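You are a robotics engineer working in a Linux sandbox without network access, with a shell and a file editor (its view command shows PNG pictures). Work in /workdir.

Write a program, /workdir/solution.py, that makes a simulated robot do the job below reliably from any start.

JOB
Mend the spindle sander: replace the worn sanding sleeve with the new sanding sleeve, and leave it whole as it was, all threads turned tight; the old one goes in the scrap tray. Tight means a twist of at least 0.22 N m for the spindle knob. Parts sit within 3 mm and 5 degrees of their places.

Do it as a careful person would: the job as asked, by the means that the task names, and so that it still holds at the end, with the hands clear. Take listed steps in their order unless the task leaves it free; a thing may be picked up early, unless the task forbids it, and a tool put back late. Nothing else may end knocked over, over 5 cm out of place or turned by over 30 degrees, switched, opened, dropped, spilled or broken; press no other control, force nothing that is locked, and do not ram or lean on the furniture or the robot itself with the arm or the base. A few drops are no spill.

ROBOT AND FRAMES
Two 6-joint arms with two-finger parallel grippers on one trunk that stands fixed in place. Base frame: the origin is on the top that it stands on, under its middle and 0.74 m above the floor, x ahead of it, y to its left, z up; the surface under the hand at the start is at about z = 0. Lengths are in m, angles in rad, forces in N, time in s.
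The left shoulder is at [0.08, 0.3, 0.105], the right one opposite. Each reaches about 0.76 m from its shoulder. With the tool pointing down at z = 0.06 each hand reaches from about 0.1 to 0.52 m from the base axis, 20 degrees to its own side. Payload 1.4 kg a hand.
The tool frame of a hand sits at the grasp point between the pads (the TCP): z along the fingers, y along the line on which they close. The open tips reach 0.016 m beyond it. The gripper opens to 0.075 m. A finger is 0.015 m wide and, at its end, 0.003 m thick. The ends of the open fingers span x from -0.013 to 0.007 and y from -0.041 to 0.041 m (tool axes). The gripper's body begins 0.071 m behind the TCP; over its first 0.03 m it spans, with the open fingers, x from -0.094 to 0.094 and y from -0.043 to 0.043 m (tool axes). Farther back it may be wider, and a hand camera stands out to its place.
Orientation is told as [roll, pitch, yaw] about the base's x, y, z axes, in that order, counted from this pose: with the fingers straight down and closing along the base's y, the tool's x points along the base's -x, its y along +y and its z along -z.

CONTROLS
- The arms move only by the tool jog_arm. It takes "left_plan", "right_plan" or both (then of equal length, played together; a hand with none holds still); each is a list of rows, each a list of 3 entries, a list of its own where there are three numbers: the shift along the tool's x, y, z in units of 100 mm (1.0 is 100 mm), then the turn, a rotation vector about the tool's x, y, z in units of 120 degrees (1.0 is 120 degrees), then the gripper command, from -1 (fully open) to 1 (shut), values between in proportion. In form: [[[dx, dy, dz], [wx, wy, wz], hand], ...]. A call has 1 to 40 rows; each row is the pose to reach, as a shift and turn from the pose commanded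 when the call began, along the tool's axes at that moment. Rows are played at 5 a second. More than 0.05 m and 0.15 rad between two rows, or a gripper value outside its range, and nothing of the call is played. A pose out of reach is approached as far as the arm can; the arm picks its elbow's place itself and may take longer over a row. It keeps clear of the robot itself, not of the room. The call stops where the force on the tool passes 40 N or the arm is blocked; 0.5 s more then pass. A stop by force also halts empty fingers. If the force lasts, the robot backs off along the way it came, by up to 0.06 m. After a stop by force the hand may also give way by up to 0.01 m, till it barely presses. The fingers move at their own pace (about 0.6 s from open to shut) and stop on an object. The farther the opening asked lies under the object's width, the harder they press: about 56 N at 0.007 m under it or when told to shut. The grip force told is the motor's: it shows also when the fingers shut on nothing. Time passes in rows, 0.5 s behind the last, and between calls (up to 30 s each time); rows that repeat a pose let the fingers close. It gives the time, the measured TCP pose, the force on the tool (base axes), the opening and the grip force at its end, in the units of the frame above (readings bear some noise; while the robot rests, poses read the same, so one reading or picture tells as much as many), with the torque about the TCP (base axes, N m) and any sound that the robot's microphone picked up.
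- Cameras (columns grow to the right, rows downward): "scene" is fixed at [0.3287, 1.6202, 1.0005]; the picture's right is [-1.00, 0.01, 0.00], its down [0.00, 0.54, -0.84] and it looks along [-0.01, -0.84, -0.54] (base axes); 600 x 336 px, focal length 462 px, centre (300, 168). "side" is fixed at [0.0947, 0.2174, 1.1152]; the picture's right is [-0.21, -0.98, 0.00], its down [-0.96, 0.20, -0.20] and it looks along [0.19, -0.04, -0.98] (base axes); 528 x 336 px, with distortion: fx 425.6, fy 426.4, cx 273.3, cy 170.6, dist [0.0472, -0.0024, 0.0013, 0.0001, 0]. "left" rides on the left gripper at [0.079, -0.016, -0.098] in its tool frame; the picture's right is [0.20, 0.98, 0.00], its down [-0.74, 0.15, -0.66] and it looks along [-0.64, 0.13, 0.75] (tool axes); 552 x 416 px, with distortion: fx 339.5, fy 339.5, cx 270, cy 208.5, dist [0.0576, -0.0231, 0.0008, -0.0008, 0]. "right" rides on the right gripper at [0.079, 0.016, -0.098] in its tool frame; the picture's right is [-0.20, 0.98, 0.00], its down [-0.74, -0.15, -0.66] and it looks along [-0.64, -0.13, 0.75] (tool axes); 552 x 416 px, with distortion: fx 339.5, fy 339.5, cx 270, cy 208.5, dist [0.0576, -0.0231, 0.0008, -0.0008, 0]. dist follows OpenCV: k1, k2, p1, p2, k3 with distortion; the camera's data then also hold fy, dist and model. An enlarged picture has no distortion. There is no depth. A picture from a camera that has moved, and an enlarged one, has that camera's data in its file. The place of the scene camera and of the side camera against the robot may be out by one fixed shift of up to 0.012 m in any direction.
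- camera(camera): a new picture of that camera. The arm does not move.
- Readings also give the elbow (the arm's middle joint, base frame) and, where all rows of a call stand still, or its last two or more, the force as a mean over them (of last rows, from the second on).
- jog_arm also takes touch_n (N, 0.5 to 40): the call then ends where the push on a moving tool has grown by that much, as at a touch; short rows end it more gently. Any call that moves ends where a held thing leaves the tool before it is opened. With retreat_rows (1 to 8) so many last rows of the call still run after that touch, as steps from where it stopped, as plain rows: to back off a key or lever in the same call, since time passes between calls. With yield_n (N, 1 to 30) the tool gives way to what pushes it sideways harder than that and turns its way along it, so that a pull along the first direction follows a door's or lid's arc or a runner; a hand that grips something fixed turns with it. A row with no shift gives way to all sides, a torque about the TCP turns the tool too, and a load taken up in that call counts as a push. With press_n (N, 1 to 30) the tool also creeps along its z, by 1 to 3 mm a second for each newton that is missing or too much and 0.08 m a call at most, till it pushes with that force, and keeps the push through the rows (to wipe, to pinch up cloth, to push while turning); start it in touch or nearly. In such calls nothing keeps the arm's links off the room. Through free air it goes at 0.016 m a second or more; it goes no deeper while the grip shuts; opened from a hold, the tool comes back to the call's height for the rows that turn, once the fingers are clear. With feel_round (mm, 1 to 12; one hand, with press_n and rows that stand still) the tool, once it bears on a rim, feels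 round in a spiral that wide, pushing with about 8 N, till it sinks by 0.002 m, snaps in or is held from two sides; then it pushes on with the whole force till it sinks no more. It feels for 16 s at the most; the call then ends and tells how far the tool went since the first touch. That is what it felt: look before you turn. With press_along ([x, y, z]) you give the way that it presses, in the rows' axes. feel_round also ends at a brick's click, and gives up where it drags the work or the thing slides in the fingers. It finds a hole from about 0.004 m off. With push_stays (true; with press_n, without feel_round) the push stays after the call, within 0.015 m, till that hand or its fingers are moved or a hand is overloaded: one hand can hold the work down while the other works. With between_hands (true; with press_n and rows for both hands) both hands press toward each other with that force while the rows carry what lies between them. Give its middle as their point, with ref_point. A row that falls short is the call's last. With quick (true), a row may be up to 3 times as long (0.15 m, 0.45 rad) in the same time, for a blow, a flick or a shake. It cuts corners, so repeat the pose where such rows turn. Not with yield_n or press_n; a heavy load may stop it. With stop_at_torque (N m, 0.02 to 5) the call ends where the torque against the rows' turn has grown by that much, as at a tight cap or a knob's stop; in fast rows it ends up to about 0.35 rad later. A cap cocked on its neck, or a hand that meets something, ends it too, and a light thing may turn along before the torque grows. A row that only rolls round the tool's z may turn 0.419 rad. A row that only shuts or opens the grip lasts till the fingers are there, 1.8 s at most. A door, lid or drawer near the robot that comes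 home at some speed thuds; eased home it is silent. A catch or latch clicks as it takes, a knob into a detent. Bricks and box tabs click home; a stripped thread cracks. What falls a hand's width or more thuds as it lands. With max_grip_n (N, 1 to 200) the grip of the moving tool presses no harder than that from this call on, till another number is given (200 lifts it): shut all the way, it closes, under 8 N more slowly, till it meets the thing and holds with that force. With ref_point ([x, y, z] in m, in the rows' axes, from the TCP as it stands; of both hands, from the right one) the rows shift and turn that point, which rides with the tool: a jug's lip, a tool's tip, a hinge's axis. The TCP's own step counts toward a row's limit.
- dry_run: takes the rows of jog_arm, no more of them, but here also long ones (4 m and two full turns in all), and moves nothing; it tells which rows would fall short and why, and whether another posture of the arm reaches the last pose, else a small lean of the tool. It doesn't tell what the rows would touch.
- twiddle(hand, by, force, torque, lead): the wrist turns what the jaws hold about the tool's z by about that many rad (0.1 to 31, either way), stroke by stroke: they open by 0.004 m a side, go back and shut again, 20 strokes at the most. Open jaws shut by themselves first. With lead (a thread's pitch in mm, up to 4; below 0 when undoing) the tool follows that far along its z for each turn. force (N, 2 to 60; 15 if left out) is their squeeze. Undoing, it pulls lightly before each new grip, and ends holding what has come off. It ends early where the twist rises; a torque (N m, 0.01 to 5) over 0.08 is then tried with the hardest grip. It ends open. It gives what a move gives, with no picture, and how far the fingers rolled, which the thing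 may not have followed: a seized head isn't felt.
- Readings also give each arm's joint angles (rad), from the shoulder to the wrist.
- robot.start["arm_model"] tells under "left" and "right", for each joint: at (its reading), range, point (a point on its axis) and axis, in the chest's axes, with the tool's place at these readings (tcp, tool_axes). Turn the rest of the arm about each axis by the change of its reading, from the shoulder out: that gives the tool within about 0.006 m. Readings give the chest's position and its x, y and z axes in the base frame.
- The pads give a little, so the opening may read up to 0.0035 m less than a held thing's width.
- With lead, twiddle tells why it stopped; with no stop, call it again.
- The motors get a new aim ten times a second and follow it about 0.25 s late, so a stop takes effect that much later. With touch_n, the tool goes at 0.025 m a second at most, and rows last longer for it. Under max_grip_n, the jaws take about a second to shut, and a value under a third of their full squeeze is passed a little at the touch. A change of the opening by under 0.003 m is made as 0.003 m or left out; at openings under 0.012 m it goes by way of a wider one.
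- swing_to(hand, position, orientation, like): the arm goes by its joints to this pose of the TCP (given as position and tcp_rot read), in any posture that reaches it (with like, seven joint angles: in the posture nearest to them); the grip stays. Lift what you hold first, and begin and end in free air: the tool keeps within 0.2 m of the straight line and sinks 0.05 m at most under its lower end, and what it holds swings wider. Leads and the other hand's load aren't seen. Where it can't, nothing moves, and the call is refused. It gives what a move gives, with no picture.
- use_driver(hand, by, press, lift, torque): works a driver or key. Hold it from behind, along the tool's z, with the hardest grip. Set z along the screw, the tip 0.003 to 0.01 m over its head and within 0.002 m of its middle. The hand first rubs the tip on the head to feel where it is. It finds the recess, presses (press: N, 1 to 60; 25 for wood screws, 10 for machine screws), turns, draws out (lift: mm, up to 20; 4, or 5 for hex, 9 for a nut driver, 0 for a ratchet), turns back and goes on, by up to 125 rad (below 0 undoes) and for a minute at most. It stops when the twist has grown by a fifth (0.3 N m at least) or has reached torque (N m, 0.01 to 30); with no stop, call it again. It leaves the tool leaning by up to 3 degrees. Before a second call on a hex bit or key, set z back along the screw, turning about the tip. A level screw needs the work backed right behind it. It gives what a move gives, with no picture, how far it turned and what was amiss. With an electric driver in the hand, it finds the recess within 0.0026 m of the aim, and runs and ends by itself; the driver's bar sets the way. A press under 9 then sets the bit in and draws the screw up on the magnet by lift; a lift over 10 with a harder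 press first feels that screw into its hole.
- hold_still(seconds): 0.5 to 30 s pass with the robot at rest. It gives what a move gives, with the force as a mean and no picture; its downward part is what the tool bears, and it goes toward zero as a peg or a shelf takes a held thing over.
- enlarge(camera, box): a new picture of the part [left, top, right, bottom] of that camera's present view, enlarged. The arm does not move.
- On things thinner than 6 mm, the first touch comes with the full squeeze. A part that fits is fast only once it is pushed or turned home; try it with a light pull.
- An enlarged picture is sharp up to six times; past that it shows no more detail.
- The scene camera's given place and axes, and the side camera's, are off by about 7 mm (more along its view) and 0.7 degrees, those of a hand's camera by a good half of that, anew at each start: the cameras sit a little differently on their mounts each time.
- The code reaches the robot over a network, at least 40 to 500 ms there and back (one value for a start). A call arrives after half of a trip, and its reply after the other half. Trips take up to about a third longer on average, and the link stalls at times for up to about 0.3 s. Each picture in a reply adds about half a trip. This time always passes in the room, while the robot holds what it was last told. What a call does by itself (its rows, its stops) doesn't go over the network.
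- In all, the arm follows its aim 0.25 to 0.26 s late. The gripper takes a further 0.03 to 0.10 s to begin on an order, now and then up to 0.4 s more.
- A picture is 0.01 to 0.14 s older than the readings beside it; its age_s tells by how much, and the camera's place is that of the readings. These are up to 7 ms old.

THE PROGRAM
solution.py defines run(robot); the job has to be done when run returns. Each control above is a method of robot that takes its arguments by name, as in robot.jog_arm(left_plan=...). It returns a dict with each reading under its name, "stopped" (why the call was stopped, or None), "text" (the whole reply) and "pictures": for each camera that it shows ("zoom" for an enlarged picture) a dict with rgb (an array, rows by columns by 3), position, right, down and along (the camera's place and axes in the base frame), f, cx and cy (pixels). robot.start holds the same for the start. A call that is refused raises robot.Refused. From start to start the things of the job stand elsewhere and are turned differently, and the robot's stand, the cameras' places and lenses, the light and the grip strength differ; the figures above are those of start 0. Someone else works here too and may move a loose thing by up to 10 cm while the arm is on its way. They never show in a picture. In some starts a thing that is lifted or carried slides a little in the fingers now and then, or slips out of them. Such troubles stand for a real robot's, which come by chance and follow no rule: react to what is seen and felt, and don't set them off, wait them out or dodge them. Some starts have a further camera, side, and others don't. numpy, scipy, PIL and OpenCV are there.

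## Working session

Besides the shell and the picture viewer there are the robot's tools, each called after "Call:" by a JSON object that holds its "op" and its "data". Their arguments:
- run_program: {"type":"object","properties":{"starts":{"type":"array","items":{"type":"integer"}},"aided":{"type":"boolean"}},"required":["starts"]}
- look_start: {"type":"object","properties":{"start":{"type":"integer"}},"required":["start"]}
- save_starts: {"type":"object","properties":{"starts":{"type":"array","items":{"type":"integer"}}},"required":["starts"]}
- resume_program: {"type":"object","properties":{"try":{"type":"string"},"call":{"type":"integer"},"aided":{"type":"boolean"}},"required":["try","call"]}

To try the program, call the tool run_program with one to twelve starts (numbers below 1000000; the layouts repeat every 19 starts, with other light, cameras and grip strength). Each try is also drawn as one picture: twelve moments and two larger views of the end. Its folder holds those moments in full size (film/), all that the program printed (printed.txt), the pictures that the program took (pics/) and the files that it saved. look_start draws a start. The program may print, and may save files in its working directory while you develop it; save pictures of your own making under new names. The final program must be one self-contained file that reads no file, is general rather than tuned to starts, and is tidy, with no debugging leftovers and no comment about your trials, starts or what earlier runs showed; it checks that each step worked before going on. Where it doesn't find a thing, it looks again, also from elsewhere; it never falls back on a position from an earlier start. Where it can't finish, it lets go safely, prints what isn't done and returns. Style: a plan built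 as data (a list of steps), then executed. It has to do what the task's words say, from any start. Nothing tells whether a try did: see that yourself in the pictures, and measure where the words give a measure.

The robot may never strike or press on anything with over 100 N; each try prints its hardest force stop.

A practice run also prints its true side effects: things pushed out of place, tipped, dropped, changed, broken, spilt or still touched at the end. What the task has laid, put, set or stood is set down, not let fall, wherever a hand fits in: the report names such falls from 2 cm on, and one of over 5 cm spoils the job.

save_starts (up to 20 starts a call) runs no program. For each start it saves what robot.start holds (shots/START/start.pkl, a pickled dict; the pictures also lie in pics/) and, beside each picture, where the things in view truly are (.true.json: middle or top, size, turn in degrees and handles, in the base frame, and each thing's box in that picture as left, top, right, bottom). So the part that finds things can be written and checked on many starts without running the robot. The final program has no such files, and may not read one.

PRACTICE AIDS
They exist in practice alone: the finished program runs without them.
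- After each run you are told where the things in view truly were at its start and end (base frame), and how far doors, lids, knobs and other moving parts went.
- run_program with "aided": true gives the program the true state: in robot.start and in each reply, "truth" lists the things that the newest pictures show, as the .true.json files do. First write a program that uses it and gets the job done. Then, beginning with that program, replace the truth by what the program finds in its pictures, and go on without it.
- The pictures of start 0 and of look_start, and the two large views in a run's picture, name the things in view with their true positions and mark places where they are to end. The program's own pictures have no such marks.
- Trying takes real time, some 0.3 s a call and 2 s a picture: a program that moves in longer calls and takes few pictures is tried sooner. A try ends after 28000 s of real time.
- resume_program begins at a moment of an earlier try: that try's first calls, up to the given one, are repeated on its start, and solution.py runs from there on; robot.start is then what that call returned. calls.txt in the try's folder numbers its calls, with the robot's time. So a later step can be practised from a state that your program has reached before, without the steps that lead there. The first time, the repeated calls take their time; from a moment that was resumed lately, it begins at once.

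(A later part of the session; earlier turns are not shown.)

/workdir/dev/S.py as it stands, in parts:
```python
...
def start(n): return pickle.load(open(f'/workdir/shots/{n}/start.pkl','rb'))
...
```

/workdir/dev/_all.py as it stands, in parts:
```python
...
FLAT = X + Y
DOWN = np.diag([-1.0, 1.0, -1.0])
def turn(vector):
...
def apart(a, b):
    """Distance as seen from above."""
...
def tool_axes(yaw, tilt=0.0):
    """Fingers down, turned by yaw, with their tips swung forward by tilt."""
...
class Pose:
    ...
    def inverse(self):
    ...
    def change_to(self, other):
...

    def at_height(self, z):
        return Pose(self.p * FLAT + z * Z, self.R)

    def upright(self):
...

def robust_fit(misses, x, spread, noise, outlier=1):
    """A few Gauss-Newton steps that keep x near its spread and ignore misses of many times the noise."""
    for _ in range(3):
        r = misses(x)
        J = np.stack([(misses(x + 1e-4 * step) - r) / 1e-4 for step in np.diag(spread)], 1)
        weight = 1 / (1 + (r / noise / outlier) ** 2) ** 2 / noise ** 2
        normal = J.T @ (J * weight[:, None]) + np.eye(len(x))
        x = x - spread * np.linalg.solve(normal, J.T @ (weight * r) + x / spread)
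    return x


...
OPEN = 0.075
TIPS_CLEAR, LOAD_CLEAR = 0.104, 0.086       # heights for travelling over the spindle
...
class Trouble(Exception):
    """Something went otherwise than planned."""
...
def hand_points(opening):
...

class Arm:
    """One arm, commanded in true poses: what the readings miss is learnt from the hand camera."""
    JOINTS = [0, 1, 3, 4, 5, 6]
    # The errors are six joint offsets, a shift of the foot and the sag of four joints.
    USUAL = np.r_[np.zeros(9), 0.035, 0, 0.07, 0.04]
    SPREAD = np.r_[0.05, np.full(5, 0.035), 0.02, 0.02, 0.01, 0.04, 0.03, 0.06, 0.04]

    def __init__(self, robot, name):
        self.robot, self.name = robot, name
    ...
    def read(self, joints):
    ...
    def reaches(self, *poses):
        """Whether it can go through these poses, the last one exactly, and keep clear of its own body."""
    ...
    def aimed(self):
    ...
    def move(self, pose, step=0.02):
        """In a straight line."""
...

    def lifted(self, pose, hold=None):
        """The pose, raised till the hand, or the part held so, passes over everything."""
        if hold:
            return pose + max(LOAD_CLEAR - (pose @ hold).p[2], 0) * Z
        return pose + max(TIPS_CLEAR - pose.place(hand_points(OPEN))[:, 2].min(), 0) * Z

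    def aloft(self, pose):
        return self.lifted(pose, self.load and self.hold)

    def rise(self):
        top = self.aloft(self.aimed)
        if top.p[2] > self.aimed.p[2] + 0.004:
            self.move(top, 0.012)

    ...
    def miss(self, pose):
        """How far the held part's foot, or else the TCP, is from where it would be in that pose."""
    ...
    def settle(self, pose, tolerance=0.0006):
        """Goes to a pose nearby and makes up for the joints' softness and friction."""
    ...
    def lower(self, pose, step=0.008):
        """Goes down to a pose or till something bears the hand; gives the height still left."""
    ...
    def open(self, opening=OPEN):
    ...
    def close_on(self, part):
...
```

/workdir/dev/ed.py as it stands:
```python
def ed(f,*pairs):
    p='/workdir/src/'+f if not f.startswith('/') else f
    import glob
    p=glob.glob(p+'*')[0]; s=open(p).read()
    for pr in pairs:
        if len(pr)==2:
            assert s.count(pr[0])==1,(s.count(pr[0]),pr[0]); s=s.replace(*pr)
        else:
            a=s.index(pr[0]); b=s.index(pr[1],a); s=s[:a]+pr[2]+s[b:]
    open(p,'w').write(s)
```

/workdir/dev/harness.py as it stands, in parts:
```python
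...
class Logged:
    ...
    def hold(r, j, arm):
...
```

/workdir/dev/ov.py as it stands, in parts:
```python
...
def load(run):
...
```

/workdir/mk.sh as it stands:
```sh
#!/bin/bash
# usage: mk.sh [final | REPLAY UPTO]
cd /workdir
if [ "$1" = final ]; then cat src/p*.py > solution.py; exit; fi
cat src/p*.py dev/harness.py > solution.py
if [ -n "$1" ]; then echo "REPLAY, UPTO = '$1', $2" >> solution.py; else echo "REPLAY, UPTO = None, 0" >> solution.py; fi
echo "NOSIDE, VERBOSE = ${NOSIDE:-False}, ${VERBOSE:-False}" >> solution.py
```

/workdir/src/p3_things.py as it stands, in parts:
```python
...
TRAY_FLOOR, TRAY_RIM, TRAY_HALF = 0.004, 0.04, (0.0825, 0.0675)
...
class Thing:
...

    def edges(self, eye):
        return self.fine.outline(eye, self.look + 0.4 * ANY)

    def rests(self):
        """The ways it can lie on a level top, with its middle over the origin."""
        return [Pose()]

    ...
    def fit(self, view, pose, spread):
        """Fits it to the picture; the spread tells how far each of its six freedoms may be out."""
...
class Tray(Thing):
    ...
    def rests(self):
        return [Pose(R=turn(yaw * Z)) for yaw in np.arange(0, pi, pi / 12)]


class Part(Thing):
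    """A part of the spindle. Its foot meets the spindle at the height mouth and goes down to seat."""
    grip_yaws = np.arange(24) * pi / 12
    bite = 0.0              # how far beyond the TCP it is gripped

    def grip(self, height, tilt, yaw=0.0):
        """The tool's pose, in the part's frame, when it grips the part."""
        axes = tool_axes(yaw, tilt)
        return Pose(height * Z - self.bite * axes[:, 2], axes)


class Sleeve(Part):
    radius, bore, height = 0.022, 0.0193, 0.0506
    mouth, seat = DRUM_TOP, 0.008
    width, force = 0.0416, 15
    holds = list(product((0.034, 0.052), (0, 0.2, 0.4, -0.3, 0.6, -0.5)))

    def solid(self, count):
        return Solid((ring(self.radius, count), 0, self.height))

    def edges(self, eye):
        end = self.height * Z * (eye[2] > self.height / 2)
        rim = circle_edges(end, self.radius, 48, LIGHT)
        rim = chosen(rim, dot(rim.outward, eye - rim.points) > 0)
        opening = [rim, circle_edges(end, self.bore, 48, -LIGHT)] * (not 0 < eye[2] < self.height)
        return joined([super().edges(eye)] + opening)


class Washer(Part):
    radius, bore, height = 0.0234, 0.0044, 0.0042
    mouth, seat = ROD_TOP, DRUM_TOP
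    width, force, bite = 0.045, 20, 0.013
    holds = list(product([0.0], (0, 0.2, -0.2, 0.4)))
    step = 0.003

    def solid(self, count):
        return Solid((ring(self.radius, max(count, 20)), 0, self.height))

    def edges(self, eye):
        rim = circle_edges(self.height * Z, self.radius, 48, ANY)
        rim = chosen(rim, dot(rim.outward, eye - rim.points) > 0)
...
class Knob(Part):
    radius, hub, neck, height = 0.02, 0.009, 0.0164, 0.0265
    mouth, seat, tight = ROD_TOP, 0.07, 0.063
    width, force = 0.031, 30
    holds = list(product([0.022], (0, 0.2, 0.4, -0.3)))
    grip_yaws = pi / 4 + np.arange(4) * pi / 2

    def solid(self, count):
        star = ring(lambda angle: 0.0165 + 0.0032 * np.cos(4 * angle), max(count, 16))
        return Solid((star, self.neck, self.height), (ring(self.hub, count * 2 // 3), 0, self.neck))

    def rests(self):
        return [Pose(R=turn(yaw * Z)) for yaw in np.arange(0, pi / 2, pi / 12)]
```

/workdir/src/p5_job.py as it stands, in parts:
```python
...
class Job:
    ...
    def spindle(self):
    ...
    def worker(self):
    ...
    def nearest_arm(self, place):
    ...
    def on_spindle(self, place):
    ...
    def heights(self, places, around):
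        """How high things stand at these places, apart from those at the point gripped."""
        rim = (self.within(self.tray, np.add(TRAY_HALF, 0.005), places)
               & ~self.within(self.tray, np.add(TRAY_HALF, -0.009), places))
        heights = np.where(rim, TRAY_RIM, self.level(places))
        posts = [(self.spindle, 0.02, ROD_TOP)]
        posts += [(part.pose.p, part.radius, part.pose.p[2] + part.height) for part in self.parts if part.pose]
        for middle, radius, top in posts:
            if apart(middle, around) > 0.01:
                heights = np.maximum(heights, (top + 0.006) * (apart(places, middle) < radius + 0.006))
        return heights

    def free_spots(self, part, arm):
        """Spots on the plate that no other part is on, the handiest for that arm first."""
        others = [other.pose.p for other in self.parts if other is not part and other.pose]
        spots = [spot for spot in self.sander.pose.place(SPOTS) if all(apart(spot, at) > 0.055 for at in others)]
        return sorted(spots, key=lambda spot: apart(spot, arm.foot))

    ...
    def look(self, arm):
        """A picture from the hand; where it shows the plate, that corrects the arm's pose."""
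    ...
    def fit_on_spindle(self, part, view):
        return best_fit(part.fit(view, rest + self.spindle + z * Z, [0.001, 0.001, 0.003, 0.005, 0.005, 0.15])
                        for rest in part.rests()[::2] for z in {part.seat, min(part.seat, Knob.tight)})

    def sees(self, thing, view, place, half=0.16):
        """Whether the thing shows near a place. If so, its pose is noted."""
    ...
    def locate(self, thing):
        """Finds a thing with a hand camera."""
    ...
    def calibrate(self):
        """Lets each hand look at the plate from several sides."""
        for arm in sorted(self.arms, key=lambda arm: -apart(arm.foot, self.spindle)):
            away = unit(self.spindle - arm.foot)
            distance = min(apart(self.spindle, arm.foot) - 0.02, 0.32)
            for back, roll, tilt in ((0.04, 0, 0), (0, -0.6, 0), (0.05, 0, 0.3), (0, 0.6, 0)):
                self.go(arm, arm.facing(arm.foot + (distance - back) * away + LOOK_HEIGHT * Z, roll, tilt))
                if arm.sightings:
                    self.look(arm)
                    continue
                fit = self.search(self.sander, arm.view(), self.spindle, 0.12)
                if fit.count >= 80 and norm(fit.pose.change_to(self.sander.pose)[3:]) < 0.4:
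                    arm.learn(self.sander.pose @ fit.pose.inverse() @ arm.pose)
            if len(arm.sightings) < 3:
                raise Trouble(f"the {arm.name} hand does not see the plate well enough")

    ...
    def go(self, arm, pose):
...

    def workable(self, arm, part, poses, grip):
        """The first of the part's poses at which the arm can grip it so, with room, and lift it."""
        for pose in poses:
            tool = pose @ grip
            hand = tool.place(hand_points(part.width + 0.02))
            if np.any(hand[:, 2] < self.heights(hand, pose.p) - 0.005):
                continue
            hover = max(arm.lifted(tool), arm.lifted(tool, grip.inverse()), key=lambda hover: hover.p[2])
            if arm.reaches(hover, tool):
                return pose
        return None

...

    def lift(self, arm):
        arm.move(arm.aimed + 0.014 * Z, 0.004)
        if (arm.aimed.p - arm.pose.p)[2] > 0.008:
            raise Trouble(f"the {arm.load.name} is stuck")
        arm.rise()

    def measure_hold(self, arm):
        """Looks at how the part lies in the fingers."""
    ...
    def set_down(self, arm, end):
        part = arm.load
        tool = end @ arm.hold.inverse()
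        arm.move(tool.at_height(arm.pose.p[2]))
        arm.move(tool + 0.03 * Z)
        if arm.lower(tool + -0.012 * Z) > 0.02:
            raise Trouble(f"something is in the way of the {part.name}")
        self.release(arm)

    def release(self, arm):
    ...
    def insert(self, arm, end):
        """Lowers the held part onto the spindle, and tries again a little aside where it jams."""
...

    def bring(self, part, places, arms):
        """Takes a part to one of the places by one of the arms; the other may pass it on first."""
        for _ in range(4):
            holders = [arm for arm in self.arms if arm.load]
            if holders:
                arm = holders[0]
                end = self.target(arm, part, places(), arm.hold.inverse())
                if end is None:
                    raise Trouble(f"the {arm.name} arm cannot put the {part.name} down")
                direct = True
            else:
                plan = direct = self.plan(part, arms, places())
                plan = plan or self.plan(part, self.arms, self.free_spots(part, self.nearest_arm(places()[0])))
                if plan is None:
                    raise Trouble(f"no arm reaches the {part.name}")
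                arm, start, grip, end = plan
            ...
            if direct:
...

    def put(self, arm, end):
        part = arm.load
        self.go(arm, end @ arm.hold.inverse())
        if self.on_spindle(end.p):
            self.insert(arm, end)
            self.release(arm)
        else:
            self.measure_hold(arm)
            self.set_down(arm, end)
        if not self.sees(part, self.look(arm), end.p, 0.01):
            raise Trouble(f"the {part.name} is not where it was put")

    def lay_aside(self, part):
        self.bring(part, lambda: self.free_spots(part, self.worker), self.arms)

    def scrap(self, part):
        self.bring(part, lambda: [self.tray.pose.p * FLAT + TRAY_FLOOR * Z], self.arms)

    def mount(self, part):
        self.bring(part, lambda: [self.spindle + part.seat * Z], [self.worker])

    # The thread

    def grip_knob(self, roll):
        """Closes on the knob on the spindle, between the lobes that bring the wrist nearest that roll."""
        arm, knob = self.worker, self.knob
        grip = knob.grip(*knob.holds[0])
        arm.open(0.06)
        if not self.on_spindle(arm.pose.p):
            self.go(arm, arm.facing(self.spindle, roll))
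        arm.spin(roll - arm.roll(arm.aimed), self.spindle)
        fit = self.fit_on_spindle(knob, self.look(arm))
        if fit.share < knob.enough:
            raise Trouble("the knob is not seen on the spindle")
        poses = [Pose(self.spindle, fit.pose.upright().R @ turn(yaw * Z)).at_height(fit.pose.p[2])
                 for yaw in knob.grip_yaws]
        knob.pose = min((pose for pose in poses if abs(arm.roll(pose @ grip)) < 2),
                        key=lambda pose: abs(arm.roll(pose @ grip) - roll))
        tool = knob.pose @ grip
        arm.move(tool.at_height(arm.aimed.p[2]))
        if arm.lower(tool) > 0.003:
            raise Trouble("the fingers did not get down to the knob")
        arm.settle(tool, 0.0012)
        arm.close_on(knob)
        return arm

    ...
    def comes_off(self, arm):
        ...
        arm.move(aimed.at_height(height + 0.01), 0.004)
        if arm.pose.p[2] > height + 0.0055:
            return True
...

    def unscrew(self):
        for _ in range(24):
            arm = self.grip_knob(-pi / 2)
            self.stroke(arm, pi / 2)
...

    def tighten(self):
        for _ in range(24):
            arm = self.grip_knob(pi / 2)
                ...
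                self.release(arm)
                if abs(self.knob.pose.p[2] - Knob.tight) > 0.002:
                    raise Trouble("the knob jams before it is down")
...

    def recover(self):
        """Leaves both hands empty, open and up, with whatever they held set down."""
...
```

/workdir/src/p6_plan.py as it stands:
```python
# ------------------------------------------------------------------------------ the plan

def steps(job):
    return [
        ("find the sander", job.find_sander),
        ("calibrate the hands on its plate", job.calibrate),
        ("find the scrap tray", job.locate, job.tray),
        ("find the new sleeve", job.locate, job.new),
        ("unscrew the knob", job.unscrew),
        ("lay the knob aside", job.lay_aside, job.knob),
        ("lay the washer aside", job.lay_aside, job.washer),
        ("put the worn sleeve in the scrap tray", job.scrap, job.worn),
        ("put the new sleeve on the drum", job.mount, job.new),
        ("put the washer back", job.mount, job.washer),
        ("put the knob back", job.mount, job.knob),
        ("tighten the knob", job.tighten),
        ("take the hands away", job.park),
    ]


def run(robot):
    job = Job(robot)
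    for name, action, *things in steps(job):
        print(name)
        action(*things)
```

View /workdir/runs/020_start1/film.png

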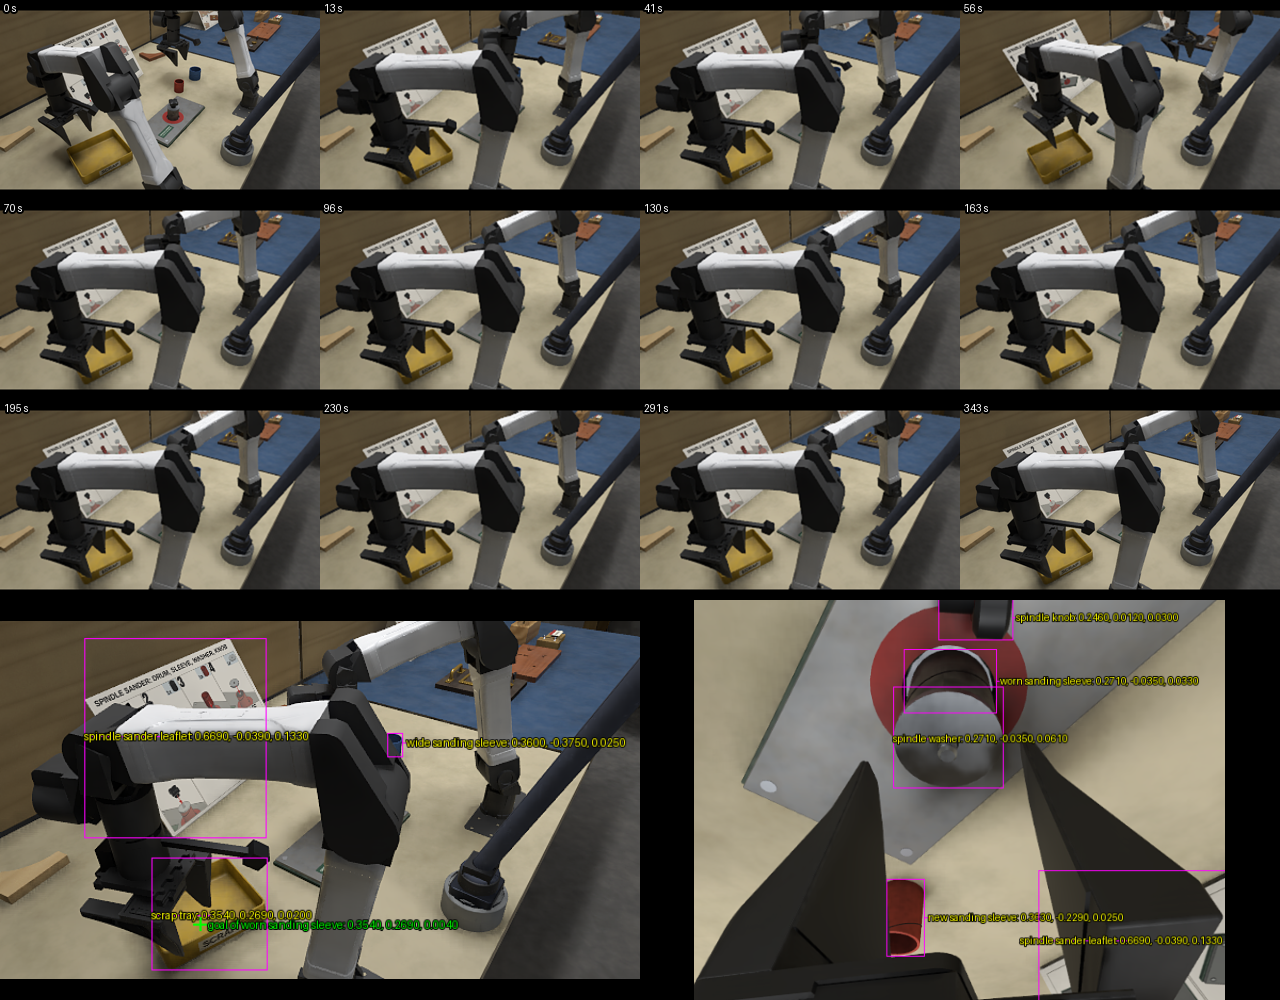

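```bash
cd /workdir; head -70 runs/020_start1/printed.txt; tail -22 runs/020_start1/calls.txt | cut -c1-250
```

```text
find the sander
   [5] search sander share 0.31 n 87 at [ 974.  -386.1   -5.3] tilt 4.0 
   [5] search sander share 0.95 n 268 at [270.1 -24.6  -1.7] tilt 0.7 
   [8] search sander share 0.89 n 182 at [267.2 -36.2  -1.2] tilt 1.7 
calibrate the hands on its plate
   [11] search sander share 0.92 n 213 at [270.  -56.5   8.2] tilt 4.0 
   [11] sight left n 15 [ 2.6 12.1  0.8] [ 3.45  1.95 -0.32]
   [13] sight left n 201 [0.5 1.1 0.1] [ 0.18 -0.29  0.07]
   [15] sight left n 207 [-2.4 -0.9 -1.3] [ 0.03 -0.04 -0.68]
   [17] sight left n 218 [2.1 0.2 0.7] [-0.22 -0.16  0.61]
   [20] search sander share 0.89 n 174 at [266.5 -36.7  -1.1] tilt 1.8 
   [20] sight right n 17 [-4.   0.6 -0. ] [-0.03 -1.85  0.04]
   [22] sight right n 185 [-0.4  0.9  0.5] [ 0.07 -0.02  0.09]
   [24] sight right n 187 [-0.3 -1.4 -0.6] [-0.25  0.02  0.36]
   [26] sight right n 183 [-0.7  1.1 -0.2] [-0.1  -0.12 -0.15]
find the scrap tray
   [29] search scrap tray share 0.57 n 62 at [367.  257.8   1.1] tilt 0.4 err [ 20.3 -11.2   1.1] truetilt 0 z [0.0, 0.04]
   [29] search scrap tray share 0.76 n 82 at [356.5 279.1   0.8] tilt 0.2 err [10.  10.   0.8] truetilt 0 z [0.0, 0.04]
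   [32] search scrap tray share 0.88 n 84 at [344.5 271.8   2.9] tilt 1.3 err [-1.7  2.5  2.9] truetilt 0 z [0.0, 0.04]
find the new sleeve
   [35] search new sleeve share 0.33 n 48 at [ 978.  -327.1    1.1] tilt 0.1 err [614.9 -98.2   1.4] truetilt 0 z [0.0, 0.051]
   [35] search new sleeve share 0.82 n 117 at [ 361.2 -219.    -0.2] tilt 0.2 err [-2.   9.8  0.1] truetilt 0 z [0.0, 0.051]
   [38] search new sleeve share 0.77 n 109 at [ 357.7 -230.5   -0.5] tilt 0.8 err [-5.5 -1.3 -0.2] truetilt 0 z [0.0, 0.051]
unscrew the knob
   [42] sight right n 129 [ 3.2 -1.1  1. ] [ 0.35 -0.08 -0.3 ]
   [42] spindle knob share 0.78 n 49 at [266.6 -35.5  62.9] tilt 0.0 err [-0.5  0.8 -0.8] truetilt 0 z [0.063, 0.091]
   [48] lower left -0.0 lag [-0.4  0.7  1.9] miss [-0.2 -0.6  0. ]
   [50] closed right on knob 0.031
   [51] stroke roll 1.57 torque -0.07 z 0.0859 w 0.031
   [53] comes off False
   [56] sight right n 131 [-1.3  0.2 -0.2] [-0.    0.11  0.28]
   [56] spindle knob share 0.84 n 49 at [266.7 -35.5  63.5] tilt 0.1 err [-0.5  0.7 -0.2] truetilt 0 z [0.063, 0.091]
   [57] lower left -1.1 lag [-0.9 -0.2 -1.3] miss [0.9 0.2 1.1]
   [61] closed right on knob 0.031
   [62] stroke roll 1.56 torque 0.02 z 0.0889 w 0.031
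   [64] comes off False
   [67] sight right n 134 [ 0.3 -0.  -0.1] [ 0.12 -0.02 -0.09]
   [67] spindle knob share 0.86 n 51 at [266.7 -35.6  64.1] tilt 0.1 err [-0.4  0.7 -0.7] truetilt 0 z [0.064, 0.092]
   [69] lower left 0.0 lag [ 0.2 -1.2 -0.8] miss [ 0.   0.8 -0. ]
   [71] closed right on knob 0.031
   [72] stroke roll 1.56 torque -0.13 z 0.0874 w 0.031
   [74] comes off False
   [77] sight right n 133 [-0.3 -0.3  0.1] [-0.08 -0.03 -0.02]
   [77] spindle knob share 0.85 n 50 at [266.7 -35.5  64.8] tilt 0.0 err [-0.5  0.7 -1. ] truetilt 0 z [0.065, 0.093]
   [78] lower left -0.5 lag [-1.3 -0.3 -1.3] miss [1.3 0.3 0.5]
   [81] closed right on knob 0.031
   [82] stroke roll 1.56 torque -0.03 z 0.0885 w 0.031
   [84] comes off False
   [87] sight right n 133 [0.3 0.2 0.3] [ 0.07 -0.03  0.11]
   [87] spindle knob share 0.83 n 49 at [266.7 -35.6  65.3] tilt 0.1 err [-0.4  0.7 -0.4] truetilt 0 z [0.065, 0.093]
   [88] lower left 0.3 lag [-0.5  0.1 -1.2] miss [ 0.5 -0.1 -0.3]
   [90] closed right on knob 0.031
   [91] stroke roll 1.56 torque -0.03 z 0.0884 w 0.031
   [93] comes off False
   [96] sight right n 132 [ 0.5 -0.7 -0.5] [ 0.02  0.06 -0.3 ]
   [96] spindle knob share 0.84 n 49 at [266.6 -35.5  66.1] tilt 0.0 err [-0.6  0.7 -0.7] truetilt 0 z [0.066, 0.094]
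   [97] lower left -1.6 lag [-1.3 -0.4 -1.4] miss [1.3 0.4 1.6]
   [100] closed right on knob 0.031
   [101] stroke roll 1.57 torque -0.08 z 0.0905 w 0.031
   [103] comes off False
   [106] sight right n 135 [-0.6  0.8  0.2] [-0.08 -0.08  0.27]
   [106] spindle knob share 0.83 n 49 at [266.7 -35.5  66.6] tilt 0.1 err [-0.5  0.7 -0.2] truetilt 0 z [0.066, 0.094]
   [107] lower left 0.5 lag [-1.5 -0.8 -1.7] miss [ 1.5  0.8 -0.5]
   [110] closed right on knob 0.031
   [111] stroke roll 1.56 torque -0.06 z 0.0912 w 0.031
   [113] comes off False
   [116] sight right n 132 [-0.3 -0.2 -0.1] [-0.01  0.03  0.02]
   [116] spindle knob share 0.76 n 45 at [266.8 -35.6  67.1] tilt 0.0 err [-0.4  0.6 -0.7] truetilt 0 z [0.067, 0.095]
   [119] lower left 0.7 lag [-1.4 -0.9  0.6] miss [ 0.3 -0.  -0.7]
   [126] closed right on knob 0.031
152 294.1 s jog_arm
153 299.9 s jog_arm
154 300.2 s camera
155 301.4 s jog_arm
156 302.3 s jog_arm
157 303.3 s jog_arm
158 305.9 s jog_arm
159 311.8 s jog_arm
160 313.2 s jog_arm
161 314.2 s jog_arm
162 315.7 s jog_arm
163 321.5 s jog_arm
164 321.8 s camera
165 323.0 s jog_arm
166 324.0 s jog_arm
167 326.4 s jog_arm
168 332.2 s jog_arm
169 333.6 s jog_arm
170 334.6 s jog_arm
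171 337.0 s jog_arm
172 342.8 s jog_arm
173 343.1 s camera
```

```bash
cd /workdir/dev; cat > rd.py <<'E'
import pickle,sys,numpy as np
L=pickle.load(open(f'/workdir/runs/{sys.argv[1]}/log.pkl','rb')); a=sys.argv[2]
for i in eval(sys.argv[3]):
    n,k,r=L[i]
    if f'{a}_position' not in r: print(i,n); continue
    rows=k.get(f'{a}_plan',[])
    last=np.round(np.array(rows[-1][0])*100,1) if rows else ''
    print(i,n,len(rows),last,{x:y for x,y in k.items() if 'plan' not in x},'t',r['time'],'pos',r[f'{a}_position'],'F',r[f'{a}_wrist_force'],'T',r[f'{a}_torque'],'w',r[f'{a}_gripper_width'],r[f'{a}_gripper_force'],r['stopped'] or '')
E
python rd.py 020_start1 right "range(126,174)"; ls -la --time-style=full-iso ../runs/020_start1 | head -20
```

```text
126 jog_arm 3 [0. 0. 0.] {'max_grip_n': 30} t 238.2 pos [0.2704, -0.0366, 0.093] F [1.3, 1.1, 0.2] T [0.0, 0.0, 0.01] w 0.031 26.7 
127 jog_arm 25 [ 0.2 -2.5  1.7] {} t 244.1 pos [0.2721, -0.0369, 0.0927] F [3.3, 6.3, 3.2] T [-0.35, 0.24, -0.09] w 0.031 26.6 
128 jog_arm 4 [ -0.3   0.2 -12.1] {} t 245.8 pos [0.2708, -0.0372, 0.093] F [-2.1, -4.3, -7.8] T [0.08, -0.17, -0.03] w 0.031 26.4 
129 jog_arm 1 [ 0.2 -0.1 10. ] {} t 246.7 pos [0.271, -0.0361, 0.0928] F [3.7, 5.0, 1.7] T [-0.04, 0.05, 0.02] w 0.031 26.8 
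130 jog_arm 3 [0. 0. 0.] {} t 248.3 pos [0.2712, -0.0373, 0.0927] F [1.4, 2.1, 0.2] T [0.0, -0.02, 0.0] w 0.0601 0.0 
131 jog_arm 25 [ 0.2 -2.4 -2.3] {} t 254.2 pos [0.27, -0.0358, 0.0941] F [4.4, 4.5, 1.0] T [0.0, 0.07, 0.05] w 0.0601 0.0 
132 camera
133 jog_arm 1 [ 1.9 -1.   0.1] {} t 255.7 pos [0.2693, -0.0357, 0.0942] F [-1.8, -2.0, 0.2] T [-0.02, -0.01, 0.06] w 0.0601 0.0 
134 jog_arm 1 [-0.   0.2  1.5] {} t 256.6 pos [0.2689, -0.036, 0.0925] F [-1.7, -3.2, 0.0] T [-0.02, 0.04, 0.03] w 0.0601 0.2 
135 jog_arm 1 [-0.  -0.2  0.8] {} t 257.6 pos [0.2692, -0.0364, 0.0926] F [0.8, 0.9, -0.1] T [0.01, -0.01, 0.02] w 0.0601 0.0 
136 jog_arm 3 [0. 0. 0.] {'max_grip_n': 30} t 260.0 pos [0.2697, -0.0359, 0.0921] F [1.7, 0.9, 0.2] T [0.0, 0.0, -0.01] w 0.031 29.1 
137 jog_arm 25 [-1.5 -0.4  1.6] {} t 265.8 pos [0.2713, -0.036, 0.0919] F [2.9, 4.8, 2.3] T [-0.22, 0.15, -0.08] w 0.031 29.0 
138 jog_arm 3 [ -0.2   0.2 -10.9] {} t 267.2 pos [0.2712, -0.0371, 0.0924] F [-2.5, -5.3, -7.8] T [0.21, -0.21, -0.03] w 0.031 29.3 
139 jog_arm 1 [ 0.2 -0.2 10. ] {} t 268.1 pos [0.2713, -0.0358, 0.0921] F [2.9, 3.6, 2.8] T [0.11, 0.03, 0.04] w 0.031 29.3 
140 jog_arm 3 [0. 0. 0.] {} t 270.5 pos [0.2716, -0.0366, 0.092] F [0.4, 0.6, 0.6] T [-0.03, 0.04, 0.02] w 0.0601 0.0 
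141 jog_arm 25 [-1.5 -0.4 -2.2] {} t 276.4 pos [0.2685, -0.0356, 0.0928] F [4.5, 2.9, 1.7] T [0.0, 0.04, 0.08] w 0.0601 0.1 
142 camera
143 jog_arm 1 [-0.3 -0.1  0. ] {} t 278.0 pos [0.2683, -0.0361, 0.0927] F [-0.1, 0.1, -0.8] T [0.0, -0.01, 0.02] w 0.0601 0.1 
144 jog_arm 1 [-0.   0.   0.6] {} t 278.9 pos [0.2684, -0.0361, 0.0928] F [0.3, 0.2, 0.1] T [0.04, -0.02, -0.02] w 0.0601 0.1 
145 jog_arm 1 [-0.6  0.9 -0.7] {} t 279.9 pos [0.2684, -0.036, 0.0936] F [-2.6, -3.2, -2.7] T [0.03, -0.04, 0.06] w 0.0601 0.0 
146 jog_arm 1 [-0.6  0.9 -0.1] {} t 280.9 pos [0.2705, -0.0358, 0.0946] F [-0.6, 0.0, -0.7] T [0.01, 0.01, -0.06] w 0.0601 0.0 
147 jog_arm 1 [ 0.5 -0.3  0.8] {} t 281.9 pos [0.2703, -0.0355, 0.0946] F [-1.2, 0.6, -0.1] T [-0.01, -0.05, 0.0] w 0.0601 0.0 
148 jog_arm 3 [0. 0. 0.] {'max_grip_n': 30} t 284.2 pos [0.2703, -0.0366, 0.0928] F [-0.8, -0.8, 0.4] T [0.04, -0.03, 0.06] w 0.031 26.8 
149 jog_arm 25 [-0.1 -3.4  1.7] {} t 290.0 pos [0.2713, -0.0361, 0.0929] F [3.7, 5.0, 3.5] T [-0.2, 0.26, -0.1] w 0.031 26.9 
150 jog_arm 3 [ -0.2   0.2 -11.1] {} t 291.4 pos [0.271, -0.0372, 0.093] F [-1.4, -3.0, -8.2] T [-0.1, -0.05, -0.1] w 0.031 27.0 
151 jog_arm 1 [ 0.2 -0.2 10. ] {} t 292.5 pos [0.2714, -0.0364, 0.0928] F [3.0, 3.5, 1.4] T [-0.12, 0.06, -0.05] w 0.031 27.4 
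152 jog_arm 3 [0. 0. 0.] {} t 294.1 pos [0.2699, -0.038, 0.093] F [0.1, 0.2, 1.0] T [-0.02, -0.02, -0.02] w 0.0601 0.0 
153 jog_arm 25 [-0.1 -3.4 -2.3] {} t 299.9 pos [0.2704, -0.0343, 0.0939] F [0.7, 1.9, -0.3] T [0.04, 0.0, 0.05] w 0.0601 0.0 
154 camera
155 jog_arm 1 [ 0.  -1.7  0.1] {} t 301.4 pos [0.2685, -0.0362, 0.0938] F [-3.6, -2.7, -1.5] T [0.08, -0.04, 0.06] w 0.0601 0.0 
156 jog_arm 1 [-0.   0.   1.1] {} t 302.3 pos [0.2683, -0.0361, 0.0934] F [0.7, 1.0, 0.3] T [-0.03, 0.01, 0.04] w 0.0601 0.1 
157 jog_arm 1 [-1.2  0.8 -0.6] {} t 303.3 pos [0.2696, -0.0371, 0.0934] F [0.0, 0.5, -0.3] T [0.0, 0.0, -0.02] w 0.0601 0.0 
158 jog_arm 3 [0. 0. 0.] {'max_grip_n': 30} t 305.9 pos [0.2704, -0.0366, 0.0945] F [0.0, 0.4, -0.4] T [-0.04, -0.02, 0.01] w 0.031 27.3 
159 jog_arm 25 [ 0.9 -2.   1.7] {} t 311.8 pos [0.271, -0.0361, 0.094] F [1.4, -0.8, 0.7] T [-0.08, 0.12, -0.01] w 0.031 27.4 
160 jog_arm 3 [ -0.2   0.2 -11.1] {} t 313.2 pos [0.2709, -0.0374, 0.0947] F [0.3, 0.2, -5.2] T [0.03, -0.02, -0.06] w 0.031 26.5 
161 jog_arm 1 [ 0.2 -0.1 10. ] {} t 314.2 pos [0.2715, -0.0364, 0.0942] F [3.5, 5.2, 2.3] T [-0.25, 0.2, -0.04] w 0.031 27.0 
162 jog_arm 3 [0. 0. 0.] {} t 315.7 pos [0.2705, -0.0368, 0.0942] F [1.8, 1.4, 0.6] T [0.05, -0.01, -0.02] w 0.0601 0.1 
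163 jog_arm 25 [ 0.9 -2.  -2.3] {} t 321.5 pos [0.2708, -0.0367, 0.0952] F [1.2, 1.5, 0.3] T [-0.04, 0.0, 0.02] w 0.0601 0.0 
164 camera
165 jog_arm 1 [ 1.1 -0.7  0.1] {} t 323.0 pos [0.2697, -0.0362, 0.0953] F [0.9, 0.5, 0.3] T [-0.01, -0.02, 0.05] w 0.0601 0.1 
166 jog_arm 1 [-0.   0.   1.5] {} t 324.0 pos [0.2697, -0.0369, 0.0939] F [1.0, -0.1, 1.5] T [-0.02, 0.0, -0.02] w 0.0601 0.0 
167 jog_arm 3 [0. 0. 0.] {'max_grip_n': 30} t 326.4 pos [0.2701, -0.0362, 0.0931] F [0.3, 1.6, 0.8] T [-0.02, 0.02, -0.02] w 0.031 27.5 
168 jog_arm 25 [-1.5 -0.4  1.6] {} t 332.2 pos [0.2709, -0.0362, 0.0932] F [1.6, 2.6, 1.2] T [0.05, 0.06, -0.04] w 0.031 27.2 
169 jog_arm 3 [ -0.2   0.1 -10. ] {} t 333.6 pos [0.2701, -0.0388, 0.0986] F [-1.6, -1.9, -1.8] T [0.02, -0.05, -0.05] w 0.031 27.2 
170 jog_arm 1 [ 0.2 -0.1 10. ] {} t 334.6 pos [0.2698, -0.0377, 0.0952] F [1.8, 2.4, 4.8] T [0.03, 0.04, -0.03] w 0.031 26.9 
171 jog_arm 3 [0. 0. 0.] {} t 337.0 pos [0.2697, -0.0391, 0.0956] F [0.0, 0.0, -0.7] T [0.02, 0.01, 0.04] w 0.0601 0.4 
172 jog_arm 25 [-1.5 -0.4 -2.2] {} t 342.8 pos [0.2698, -0.0371, 0.0943] F [1.3, 1.5, 0.3] T [-0.02, 0.02, 0.06] w 0.0601 0.0 
173 camera
total 23968
drwxr-xr-x  4 agent agent     4096 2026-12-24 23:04:42.700364210 +0000 .
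drwxr-xr-x 21 agent agent     4096 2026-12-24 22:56:34.844343633 +0000 ..
-rw-r--r--  1 agent agent     3257 1970-01-01 00:00:00.000000000 +0000 calls.txt
drwxr-xr-x  2 agent agent     4096 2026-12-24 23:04:42.684364210 +0000 film
-rw-r--r--  1 agent agent  1321276 1970-01-01 00:00:00.000000000 +0000 film.png
-rw-r--r--  1 agent agent    30349 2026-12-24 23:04:25.860965788 +0000 fits.pkl
-rw-r--r--  1 agent agent 23098200 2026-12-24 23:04:25.856363500 +0000 log.pkl
drwxr-xr-x  2 agent agent     4096 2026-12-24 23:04:25.709241410 +0000 pics
-rw-r--r--  1 agent agent     6697 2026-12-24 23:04:25.828363499 +0000 printed.txt
-rw-r--r--  1 agent agent    56018 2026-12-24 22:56:34.852343634 +0000 solution.py
```

```bash
cd /workdir/dev; python - <<'E'
from S import *
s=start(1)
for a in ('left','right'):
    m=s['arm_model'][a]
    for k in m: print(k,m[k])
class R: start=s
A=Arm(R,'right')
print(A.axes[-1],A.tool.R[:,2],np.cross(A.tool.p-A.points[-1],A.axes[-1]))
E
```

```text
at [0.00698, 0.44872, 0.0, 1.35385, 1.36101, 1.56713, 0.00628]
range [[-2.58309, 3.01942], [-1.53589, 2.05949], [0.0, 0.0], [0.03491, 3.05433], [-1.53589, 1.53589], [0.03491, 3.10669], [-2.05949, 2.05949]]
point [[0.06, 0.3, -0.0409], [0.08, 0.2998, 0.0], [0.08, 0.2998, 0.0], [0.1945, 0.299, 0.2379], [0.4467, 0.2973, 0.24], [0.4846, 0.297, 0.1652], [0.4443, 0.2972, 0.1308]]
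axis [[0.0, 0.0, -1.0], [0.007, 1.0, 0.0], [0.0, 0.0, 0.0], [0.007, 1.0, 0.0], [0.007, 1.0, 0.0], [0.9997, -0.007, -0.0219], [0.0219, 0.0036, 0.9998]]
slides [False, False, False, False, False, False, False]
tcp [0.3975, 0.2968, 0.0008]
tool_axes [[-0.9998, 0.0007, 0.0219], [0.0006, 1.0, -0.0036], [-0.0219, -0.0036, -0.9998]]
at [0.00628, 0.46059, 0.0, 1.27915, 1.43326, 1.56713, 0.00576]
range [[-2.58309, 3.01942], [-1.53589, 2.05949], [0.0, 0.0], [0.03491, 3.05433], [-1.53589, 1.53589], [0.03491, 3.10669], [-2.05949, 2.05949]]
point [[0.06, -0.3, -0.0409], [0.08, -0.2999, 0.0], [0.08, -0.2999, 0.0], [0.1973, -0.2991, 0.2365], [0.4489, -0.2976, 0.2544], [0.4861, -0.2973, 0.1792], [0.4455, -0.2975, 0.1452]]
axis [[0.0, 0.0, 1.0], [-0.0062, 1.0, 0.0], [0.0, 0.0, 0.0], [-0.0062, 1.0, 0.0], [-0.0062, 1.0, 0.0], [-0.9995, -0.0062, 0.0316], [-0.0316, 0.0034, -0.9995]]
slides [False, False, False, False, False, False, False]
tcp [0.3974, -0.297, 0.0157]
tool_axes [[-0.9995, -0.0004, 0.0316], [-0.0003, 1.0, 0.0035], [-0.0316, 0.0034, -0.9995]]
[-0.0316  0.0034 -0.9995] [-0.0316  0.0034 -0.9995] [-0.0001 -0.044  -0.0001]
```

```bash
cd /workdir/dev; python - <<'E'
from ed import ed
ed('p3',
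("class Part(Thing):","class Sleeve(Part):",'''class Part(Thing):
    """A part of the spindle. Its foot meets the spindle at the height mouth and goes down to seat.

    Its holds are the heights over its foot and the tilts of the tool at which it can be gripped.
    """
    grips_round = 24        # how many ways round its axis it offers the same grip
    reversible = True       # whether its two ends are alike
    bite = 0.0              # how far beyond the TCP it is gripped
    upset = False           # whether it may have tipped over

    def tipped(self):
        """The ways it can lie other than upright, turned about the upright."""
        return []

    def rests(self):
        return self.standing() + self.tipped() * self.upset

    def standing(self):
        return [Pose()]

    def on_side(self, radius):
        return Pose([-self.height / 2, 0, radius], turn(pi / 2 * Y))

    def alike(self, pose):
        """Its other frames, which leave it just where it is."""
        ends = [pose] + [pose @ Pose(self.height * Z, DOWN)] * self.reversible
        return [end @ Pose(R=turn(2 * pi * i / self.grips_round * Z)) for end in ends for i in range(self.grips_round)]

    def middle(self, pose):
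        return pose.place(self.height / 2 * Z)

    def span(self, pose):
        """The heights of its lowest and highest points."""
        heights = pose.place(self.rough.points)[:, 2]
        return heights.min(), heights.max()

    def grip(self, height, tilt):
        """The tool's pose, in the part's frame, when it grips the part."""
        axes = tool_axes(0, tilt)
        return Pose(height * Z - self.bite * axes[:, 2], axes)


'''),
("""        return [Pose(R=turn(yaw * Z)) for yaw in np.arange(0, pi, pi / 12)]""","""        return swept(Pose(), pi)"""),
("""    holds = list(product((0.034, 0.052), (0, 0.2, 0.4, -0.3, 0.6, -0.5)))
""","""    holds = [*product((0.034, 0.052), (0, 0.2, 0.4, -0.3, 0.6, -0.5)), (0.036, 0.9), (0.036, -0.75)]
"""),
("""    def edges(self, eye):
        end = self.height""","""    def tipped(self):
        return swept(self.on_side(self.radius), pi)

    def edges(self, eye):
        end = self.height"""),
("""    grip_yaws = pi / 4 + np.arange(4) * pi / 2
""","""    grips_round, reversible = 4, False
"""),
("0.0165 + 0.0032 * np.cos","0.0165 - 0.0032 * np.cos"),
("""    def rests(self):
        return [Pose(R=turn(yaw * Z)) for yaw in np.arange(0, pi / 2, pi / 12)]
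""","""    def standing(self):
        return swept(Pose(), pi / 2)

    def tipped(self):
        return swept(self.on_side(0.0158), 2 * pi) + swept(Pose(self.height * Z, DOWN), pi / 2)
"""),
)
ed('p1',
("def robust_fit(",'''def swept(pose, angle):
    """The pose turned about the z axis, in small steps up to that angle."""
    return [Pose(R=turn(yaw * Z)) @ pose for yaw in np.arange(0, angle - 0.01, pi / 12)]


def robust_fit('''),
("""    def at_height(self, z):""","""    def angle_to(self, other):
        return norm(self.change_to(other)[3:])

    def at_height(self, z):"""),
)
ed('p4',
("    def lifted(self, pose, hold=None):","    def rise(self):",'''    def aloft(self, pose):
        return lifted(pose, self.load, self.hold)

'''),
("class Arm:",'''def lifted(pose, part=None, hold=None):
    """The tool's pose, raised till the hand, and a part that it holds so, pass over everything."""
    lowest = pose.place(hand_points(OPEN))[:, 2].min()
    if part is None:
        return pose + max(TIPS_CLEAR - lowest, 0) * Z
    return pose + max(LOAD_CLEAR - min(lowest, part.span(pose @ hold)[0]), 0) * Z


class Arm:'''),
)
ed('p5',
("        posts += [(part.pose.p, part.radius, part.pose.p[2] + part.height) for part in self.parts if part.pose]\n",
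 "        posts += [(part.middle(part.pose), part.radius, part.span(part.pose)[1]) for part in self.parts if part.pose]\n"),
("others = [other.pose.p for other","others = [other.middle(other.pose) for other"),
("for rest in part.rests()[::2] for","for rest in part.standing()[::2] for"),
("norm(fit.pose.change_to(self.sander.pose)[3:]) < 0.4","fit.pose.angle_to(self.sander.pose) < 0.4"),
("    def workable(self","    def lift(self, arm):",'''    def handiest(self, arm, part, poses, grip, roll=0.0):
        """Of the part's poses at which the arm has room to grip it so and to lift it, the one nearest that roll."""
        for pose in sorted(poses, key=lambda pose: abs(arm.roll(pose @ grip) - roll)):
            tool = pose @ grip
            if tool.R[2, 2] > -0.5 or abs(tool.R[2, 1]) > 0.13 or abs(arm.roll(tool)) > 2.2:
                continue
            hand = tool.place(hand_points(part.width + 0.02))
            if np.any(hand[:, 2] < self.heights(hand, part.middle(pose)) - 0.005):
                continue
            if arm.reaches(lifted(lifted(tool), part, grip.inverse()), tool):
                return pose
        return None

    def target(self, arm, part, places, grip):
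        """The pose to give a part at the first of these places that the arm can bring it to."""
        for place in places:
            roll = pi / 2 * (part is self.knob and self.on_spindle(place.p))
            pose = self.handiest(arm, part, [turned + place.p * FLAT for turned in swept(place + -place.p * FLAT, 2 * pi)],
                                 grip, roll)
            if pose:
                return pose
        return None

    def plan(self, part, arms, places):
        """An arm, the part's frame and the grip in it to take it by, and its pose at one of the places."""
        for (height, tilt), arm in product(part.holds, arms):
            grip = part.grip(height, tilt)
            start = self.handiest(arm, part, part.alike(part.pose), grip)
            end = start and self.target(arm, part, places, grip)
            if end:
                return arm, start, grip, end
        return None

    def confirm(self, arm, part, pose, near):
        """The part's frame nearest to a pose, as the hand sees it now."""
        if self.sees(part, self.look(arm), part.middle(pose), near):
            part.pose = min(part.alike(part.pose), key=pose.angle_to)
            if part.pose.angle_to(pose) < 0.5:
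                return part.pose
        raise Trouble(f"the {part.name} is not where it should be")

    def pick(self, arm, part, start, grip):
        self.go(arm, start @ grip)
        arm.open(part.width + 0.028)
        start = self.confirm(arm, part, start, 0.02)
        arm.move((start @ grip).at_height(arm.pose.p[2]))
        arm.move((start @ grip).at_height(part.span(start)[1] + 0.026))
        if arm.lower(start @ grip) > 0.006:
            raise Trouble(f"the fingers did not get down to the {part.name}")
        start = self.confirm(arm, part, start, 0.006)
        arm.move(arm.aimed + arm.miss(start @ grip) * FLAT)
        arm.close_on(part)
        self.lift(arm)

'''),
("""            raise Trouble(f"the {arm.load.name} is stuck")""","""            name = arm.load.name
            self.release(arm)
            raise Trouble(f"the {name} is stuck")"""),
("    def bring(self","    # The thread",'''    def put(self, arm, end):
        part = arm.load
        if self.on_spindle(end.p):
            self.go(arm, end @ arm.hold.inverse())
            self.insert(arm, end)
            self.release(arm)
        else:
            self.go(arm, end @ arm.hold.inverse())
            self.measure_hold(arm)
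            self.set_down(arm, end)
        self.confirm(arm, part, end, 0.01)
        part.upset = False

    def fetch(self, part, arms, places):
        """Gets the part into one of these hands, ready for one of the places; gives the arm and the pose there.

        Where no grip serves both ends, the part is first stood on the plate and taken anew.
        """
        for _ in range(3):
            if self.worker.load is part:
                return self.worker, self.target(self.worker, part, places(), self.worker.hold.inverse())
            plan = direct = self.plan(part, arms, places())
            plan = plan or self.plan(part, self.arms, self.free_spots(part, self.nearest_arm(places()[0].p)))
            if plan is None:
                break
            arm, start, grip, end = plan
            self.pick(arm, part, start, grip)
            if direct:
                return arm, end
            self.put(arm, end)
        raise Trouble(f"no arm can bring the {part.name} to its place")

    def lay_aside(self, part):
        self.put(*self.fetch(part, self.arms, lambda: self.free_spots(part, self.worker)))

    def mount(self, part):
        self.put(*self.fetch(part, [self.worker], lambda: [Pose(self.spindle + part.seat * Z)]))

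    def scrap(self, part, tray):
        arm, end = self.fetch(part, self.arms, lambda: [Pose(tray.pose.p).at_height(TRAY_FLOOR)])
        self.go(arm, end @ arm.hold.inverse())
        if not self.sees(tray, self.look(arm), end.p, 0.12):
            raise Trouble("the scrap tray is not where it was")
        if apart(tray.pose.p, end.p) > 0.015:
            end = self.target(arm, part, [Pose(tray.pose.p).at_height(TRAY_FLOOR)], arm.hold.inverse())
        self.put(arm, end)

'''),
("""        poses = [Pose(self.spindle, fit.pose.upright().R @ turn(yaw * Z)).at_height(fit.pose.p[2])
                 for yaw in knob.grip_yaws]
""","""        poses = knob.alike(Pose(self.spindle, fit.pose.upright().R).at_height(fit.pose.p[2]))
"""),
("""        arm.move(tool.at_height(arm.aimed.p[2]))
        if arm.lower(tool) > 0.003:
            raise Trouble("the fingers did not get down to the knob")
        arm.settle(tool, 0.0012)
""","""        if arm.pose.p[2] > tool.p[2] + 0.004:
            arm.move(tool.at_height(arm.aimed.p[2]))
            if arm.lower(tool) > 0.003:
                raise Trouble("the fingers did not get down to the knob")
        arm.settle(tool, 0.002)
"""),
("""        if arm.pose.p[2] > height + 0.0055:""","""        if arm.pose.p[2] > height + 0.0025:"""),
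("    def recover(self):","# ---- never",None) if False else ("        self.release(arm)\n                if abs","        self.release(arm)\n                if abs"),
("return sorted(spots, key=lambda spot: apart(spot, arm.foot))","return [Pose(spot) for spot in sorted(spots, key=lambda spot: apart(spot, arm.foot))]"),
)
s=open('/workdir/src/p5_job.py').read()
s=s[:s.index("    def recover(self):")]+'''    # After trouble

    def clear_hand(self, arm):
        """Sets down what the hand holds, and takes it up."""
        if arm.load and self.on_spindle((arm.pose @ arm.hold).p):
            self.lift(arm)
        if arm.load:
            end = self.target(arm, arm.load, self.free_spots(arm.load, arm), arm.hold.inverse())
            self.go(arm, end @ arm.hold.inverse())
            self.set_down(arm, end)
        arm.rise()
        arm.open()

    def recover(self, things):
        """Empties the hands and looks for these things afresh."""
        for arm in self.arms:
            self.clear_hand(arm)
        for thing in things:
            thing.upset = True
            self.locate(thing)


'''
open('/workdir/src/p5_job.py','w').write(s)
open('/workdir/src/p6_plan.py','w').write('''# ------------------------------------------------------------------------------ the plan

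ATTEMPTS = 8


def steps(job):
    """Each step is its name, its action and the things that it acts on."""
    return [
        ("find the sander", job.find_sander),
        ("calibrate the hands on its plate", job.calibrate),
        ("find the scrap tray", job.locate, job.tray),
        ("find the new sleeve", job.locate, job.new),
        ("unscrew the knob", job.unscrew, job.knob),
        ("lay the knob aside", job.lay_aside, job.knob),
        ("lay the washer aside", job.lay_aside, job.washer),
        ("put the worn sleeve in the scrap tray", job.scrap, job.worn, job.tray),
        ("put the new sleeve on the drum", job.mount, job.new),
        ("put the washer back", job.mount, job.washer),
        ("put the knob back", job.mount, job.knob),
        ("tighten the knob", job.tighten, job.knob),
        ("take the hands away", job.park),
    ]


def succeeds(job, name, action, *things):
    for attempt in range(ATTEMPTS):
        try:
            if attempt:
                job.recover(things)
            action(*things)
            return True
        except (Trouble, job.robot.Refused) as trouble:
            print(f"{name}: {trouble}")
    return False


def run(robot):
    job = Job(robot)
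    plan = steps(job)
    while plan and succeeds(job, *plan[0]):
        print("Done:", plan.pop(0)[0])
    if plan:
        succeeds(job, "let go", job.recover, [])
        print("Not done:", "; ".join(step[0] for step in plan))
''')
ed('p5',
("""    def unscrew(self):
        for _ in range(24):
""","""    def unscrew(self, knob):
        if not self.on_spindle(knob.pose.p):
            return None
        for _ in range(24):
"""),
("""    def tighten(self):
""","""    def tighten(self, knob):
        if not self.on_spindle(knob.pose.p):
            self.mount(knob)
"""),
("abs(self.knob.pose.p[2] - Knob.tight)","abs(knob.pose.p[2] - knob.tight)"),
)
E
cd ..; sed -i 's/^ATTEMPTS = 8/ATTEMPTS = 8/' src/p6_plan.py; echo 'ATTEMPTS = 2' >> dev/harness.py; ./mk.sh; python -c "import solution"
```

```text
(no output)
```

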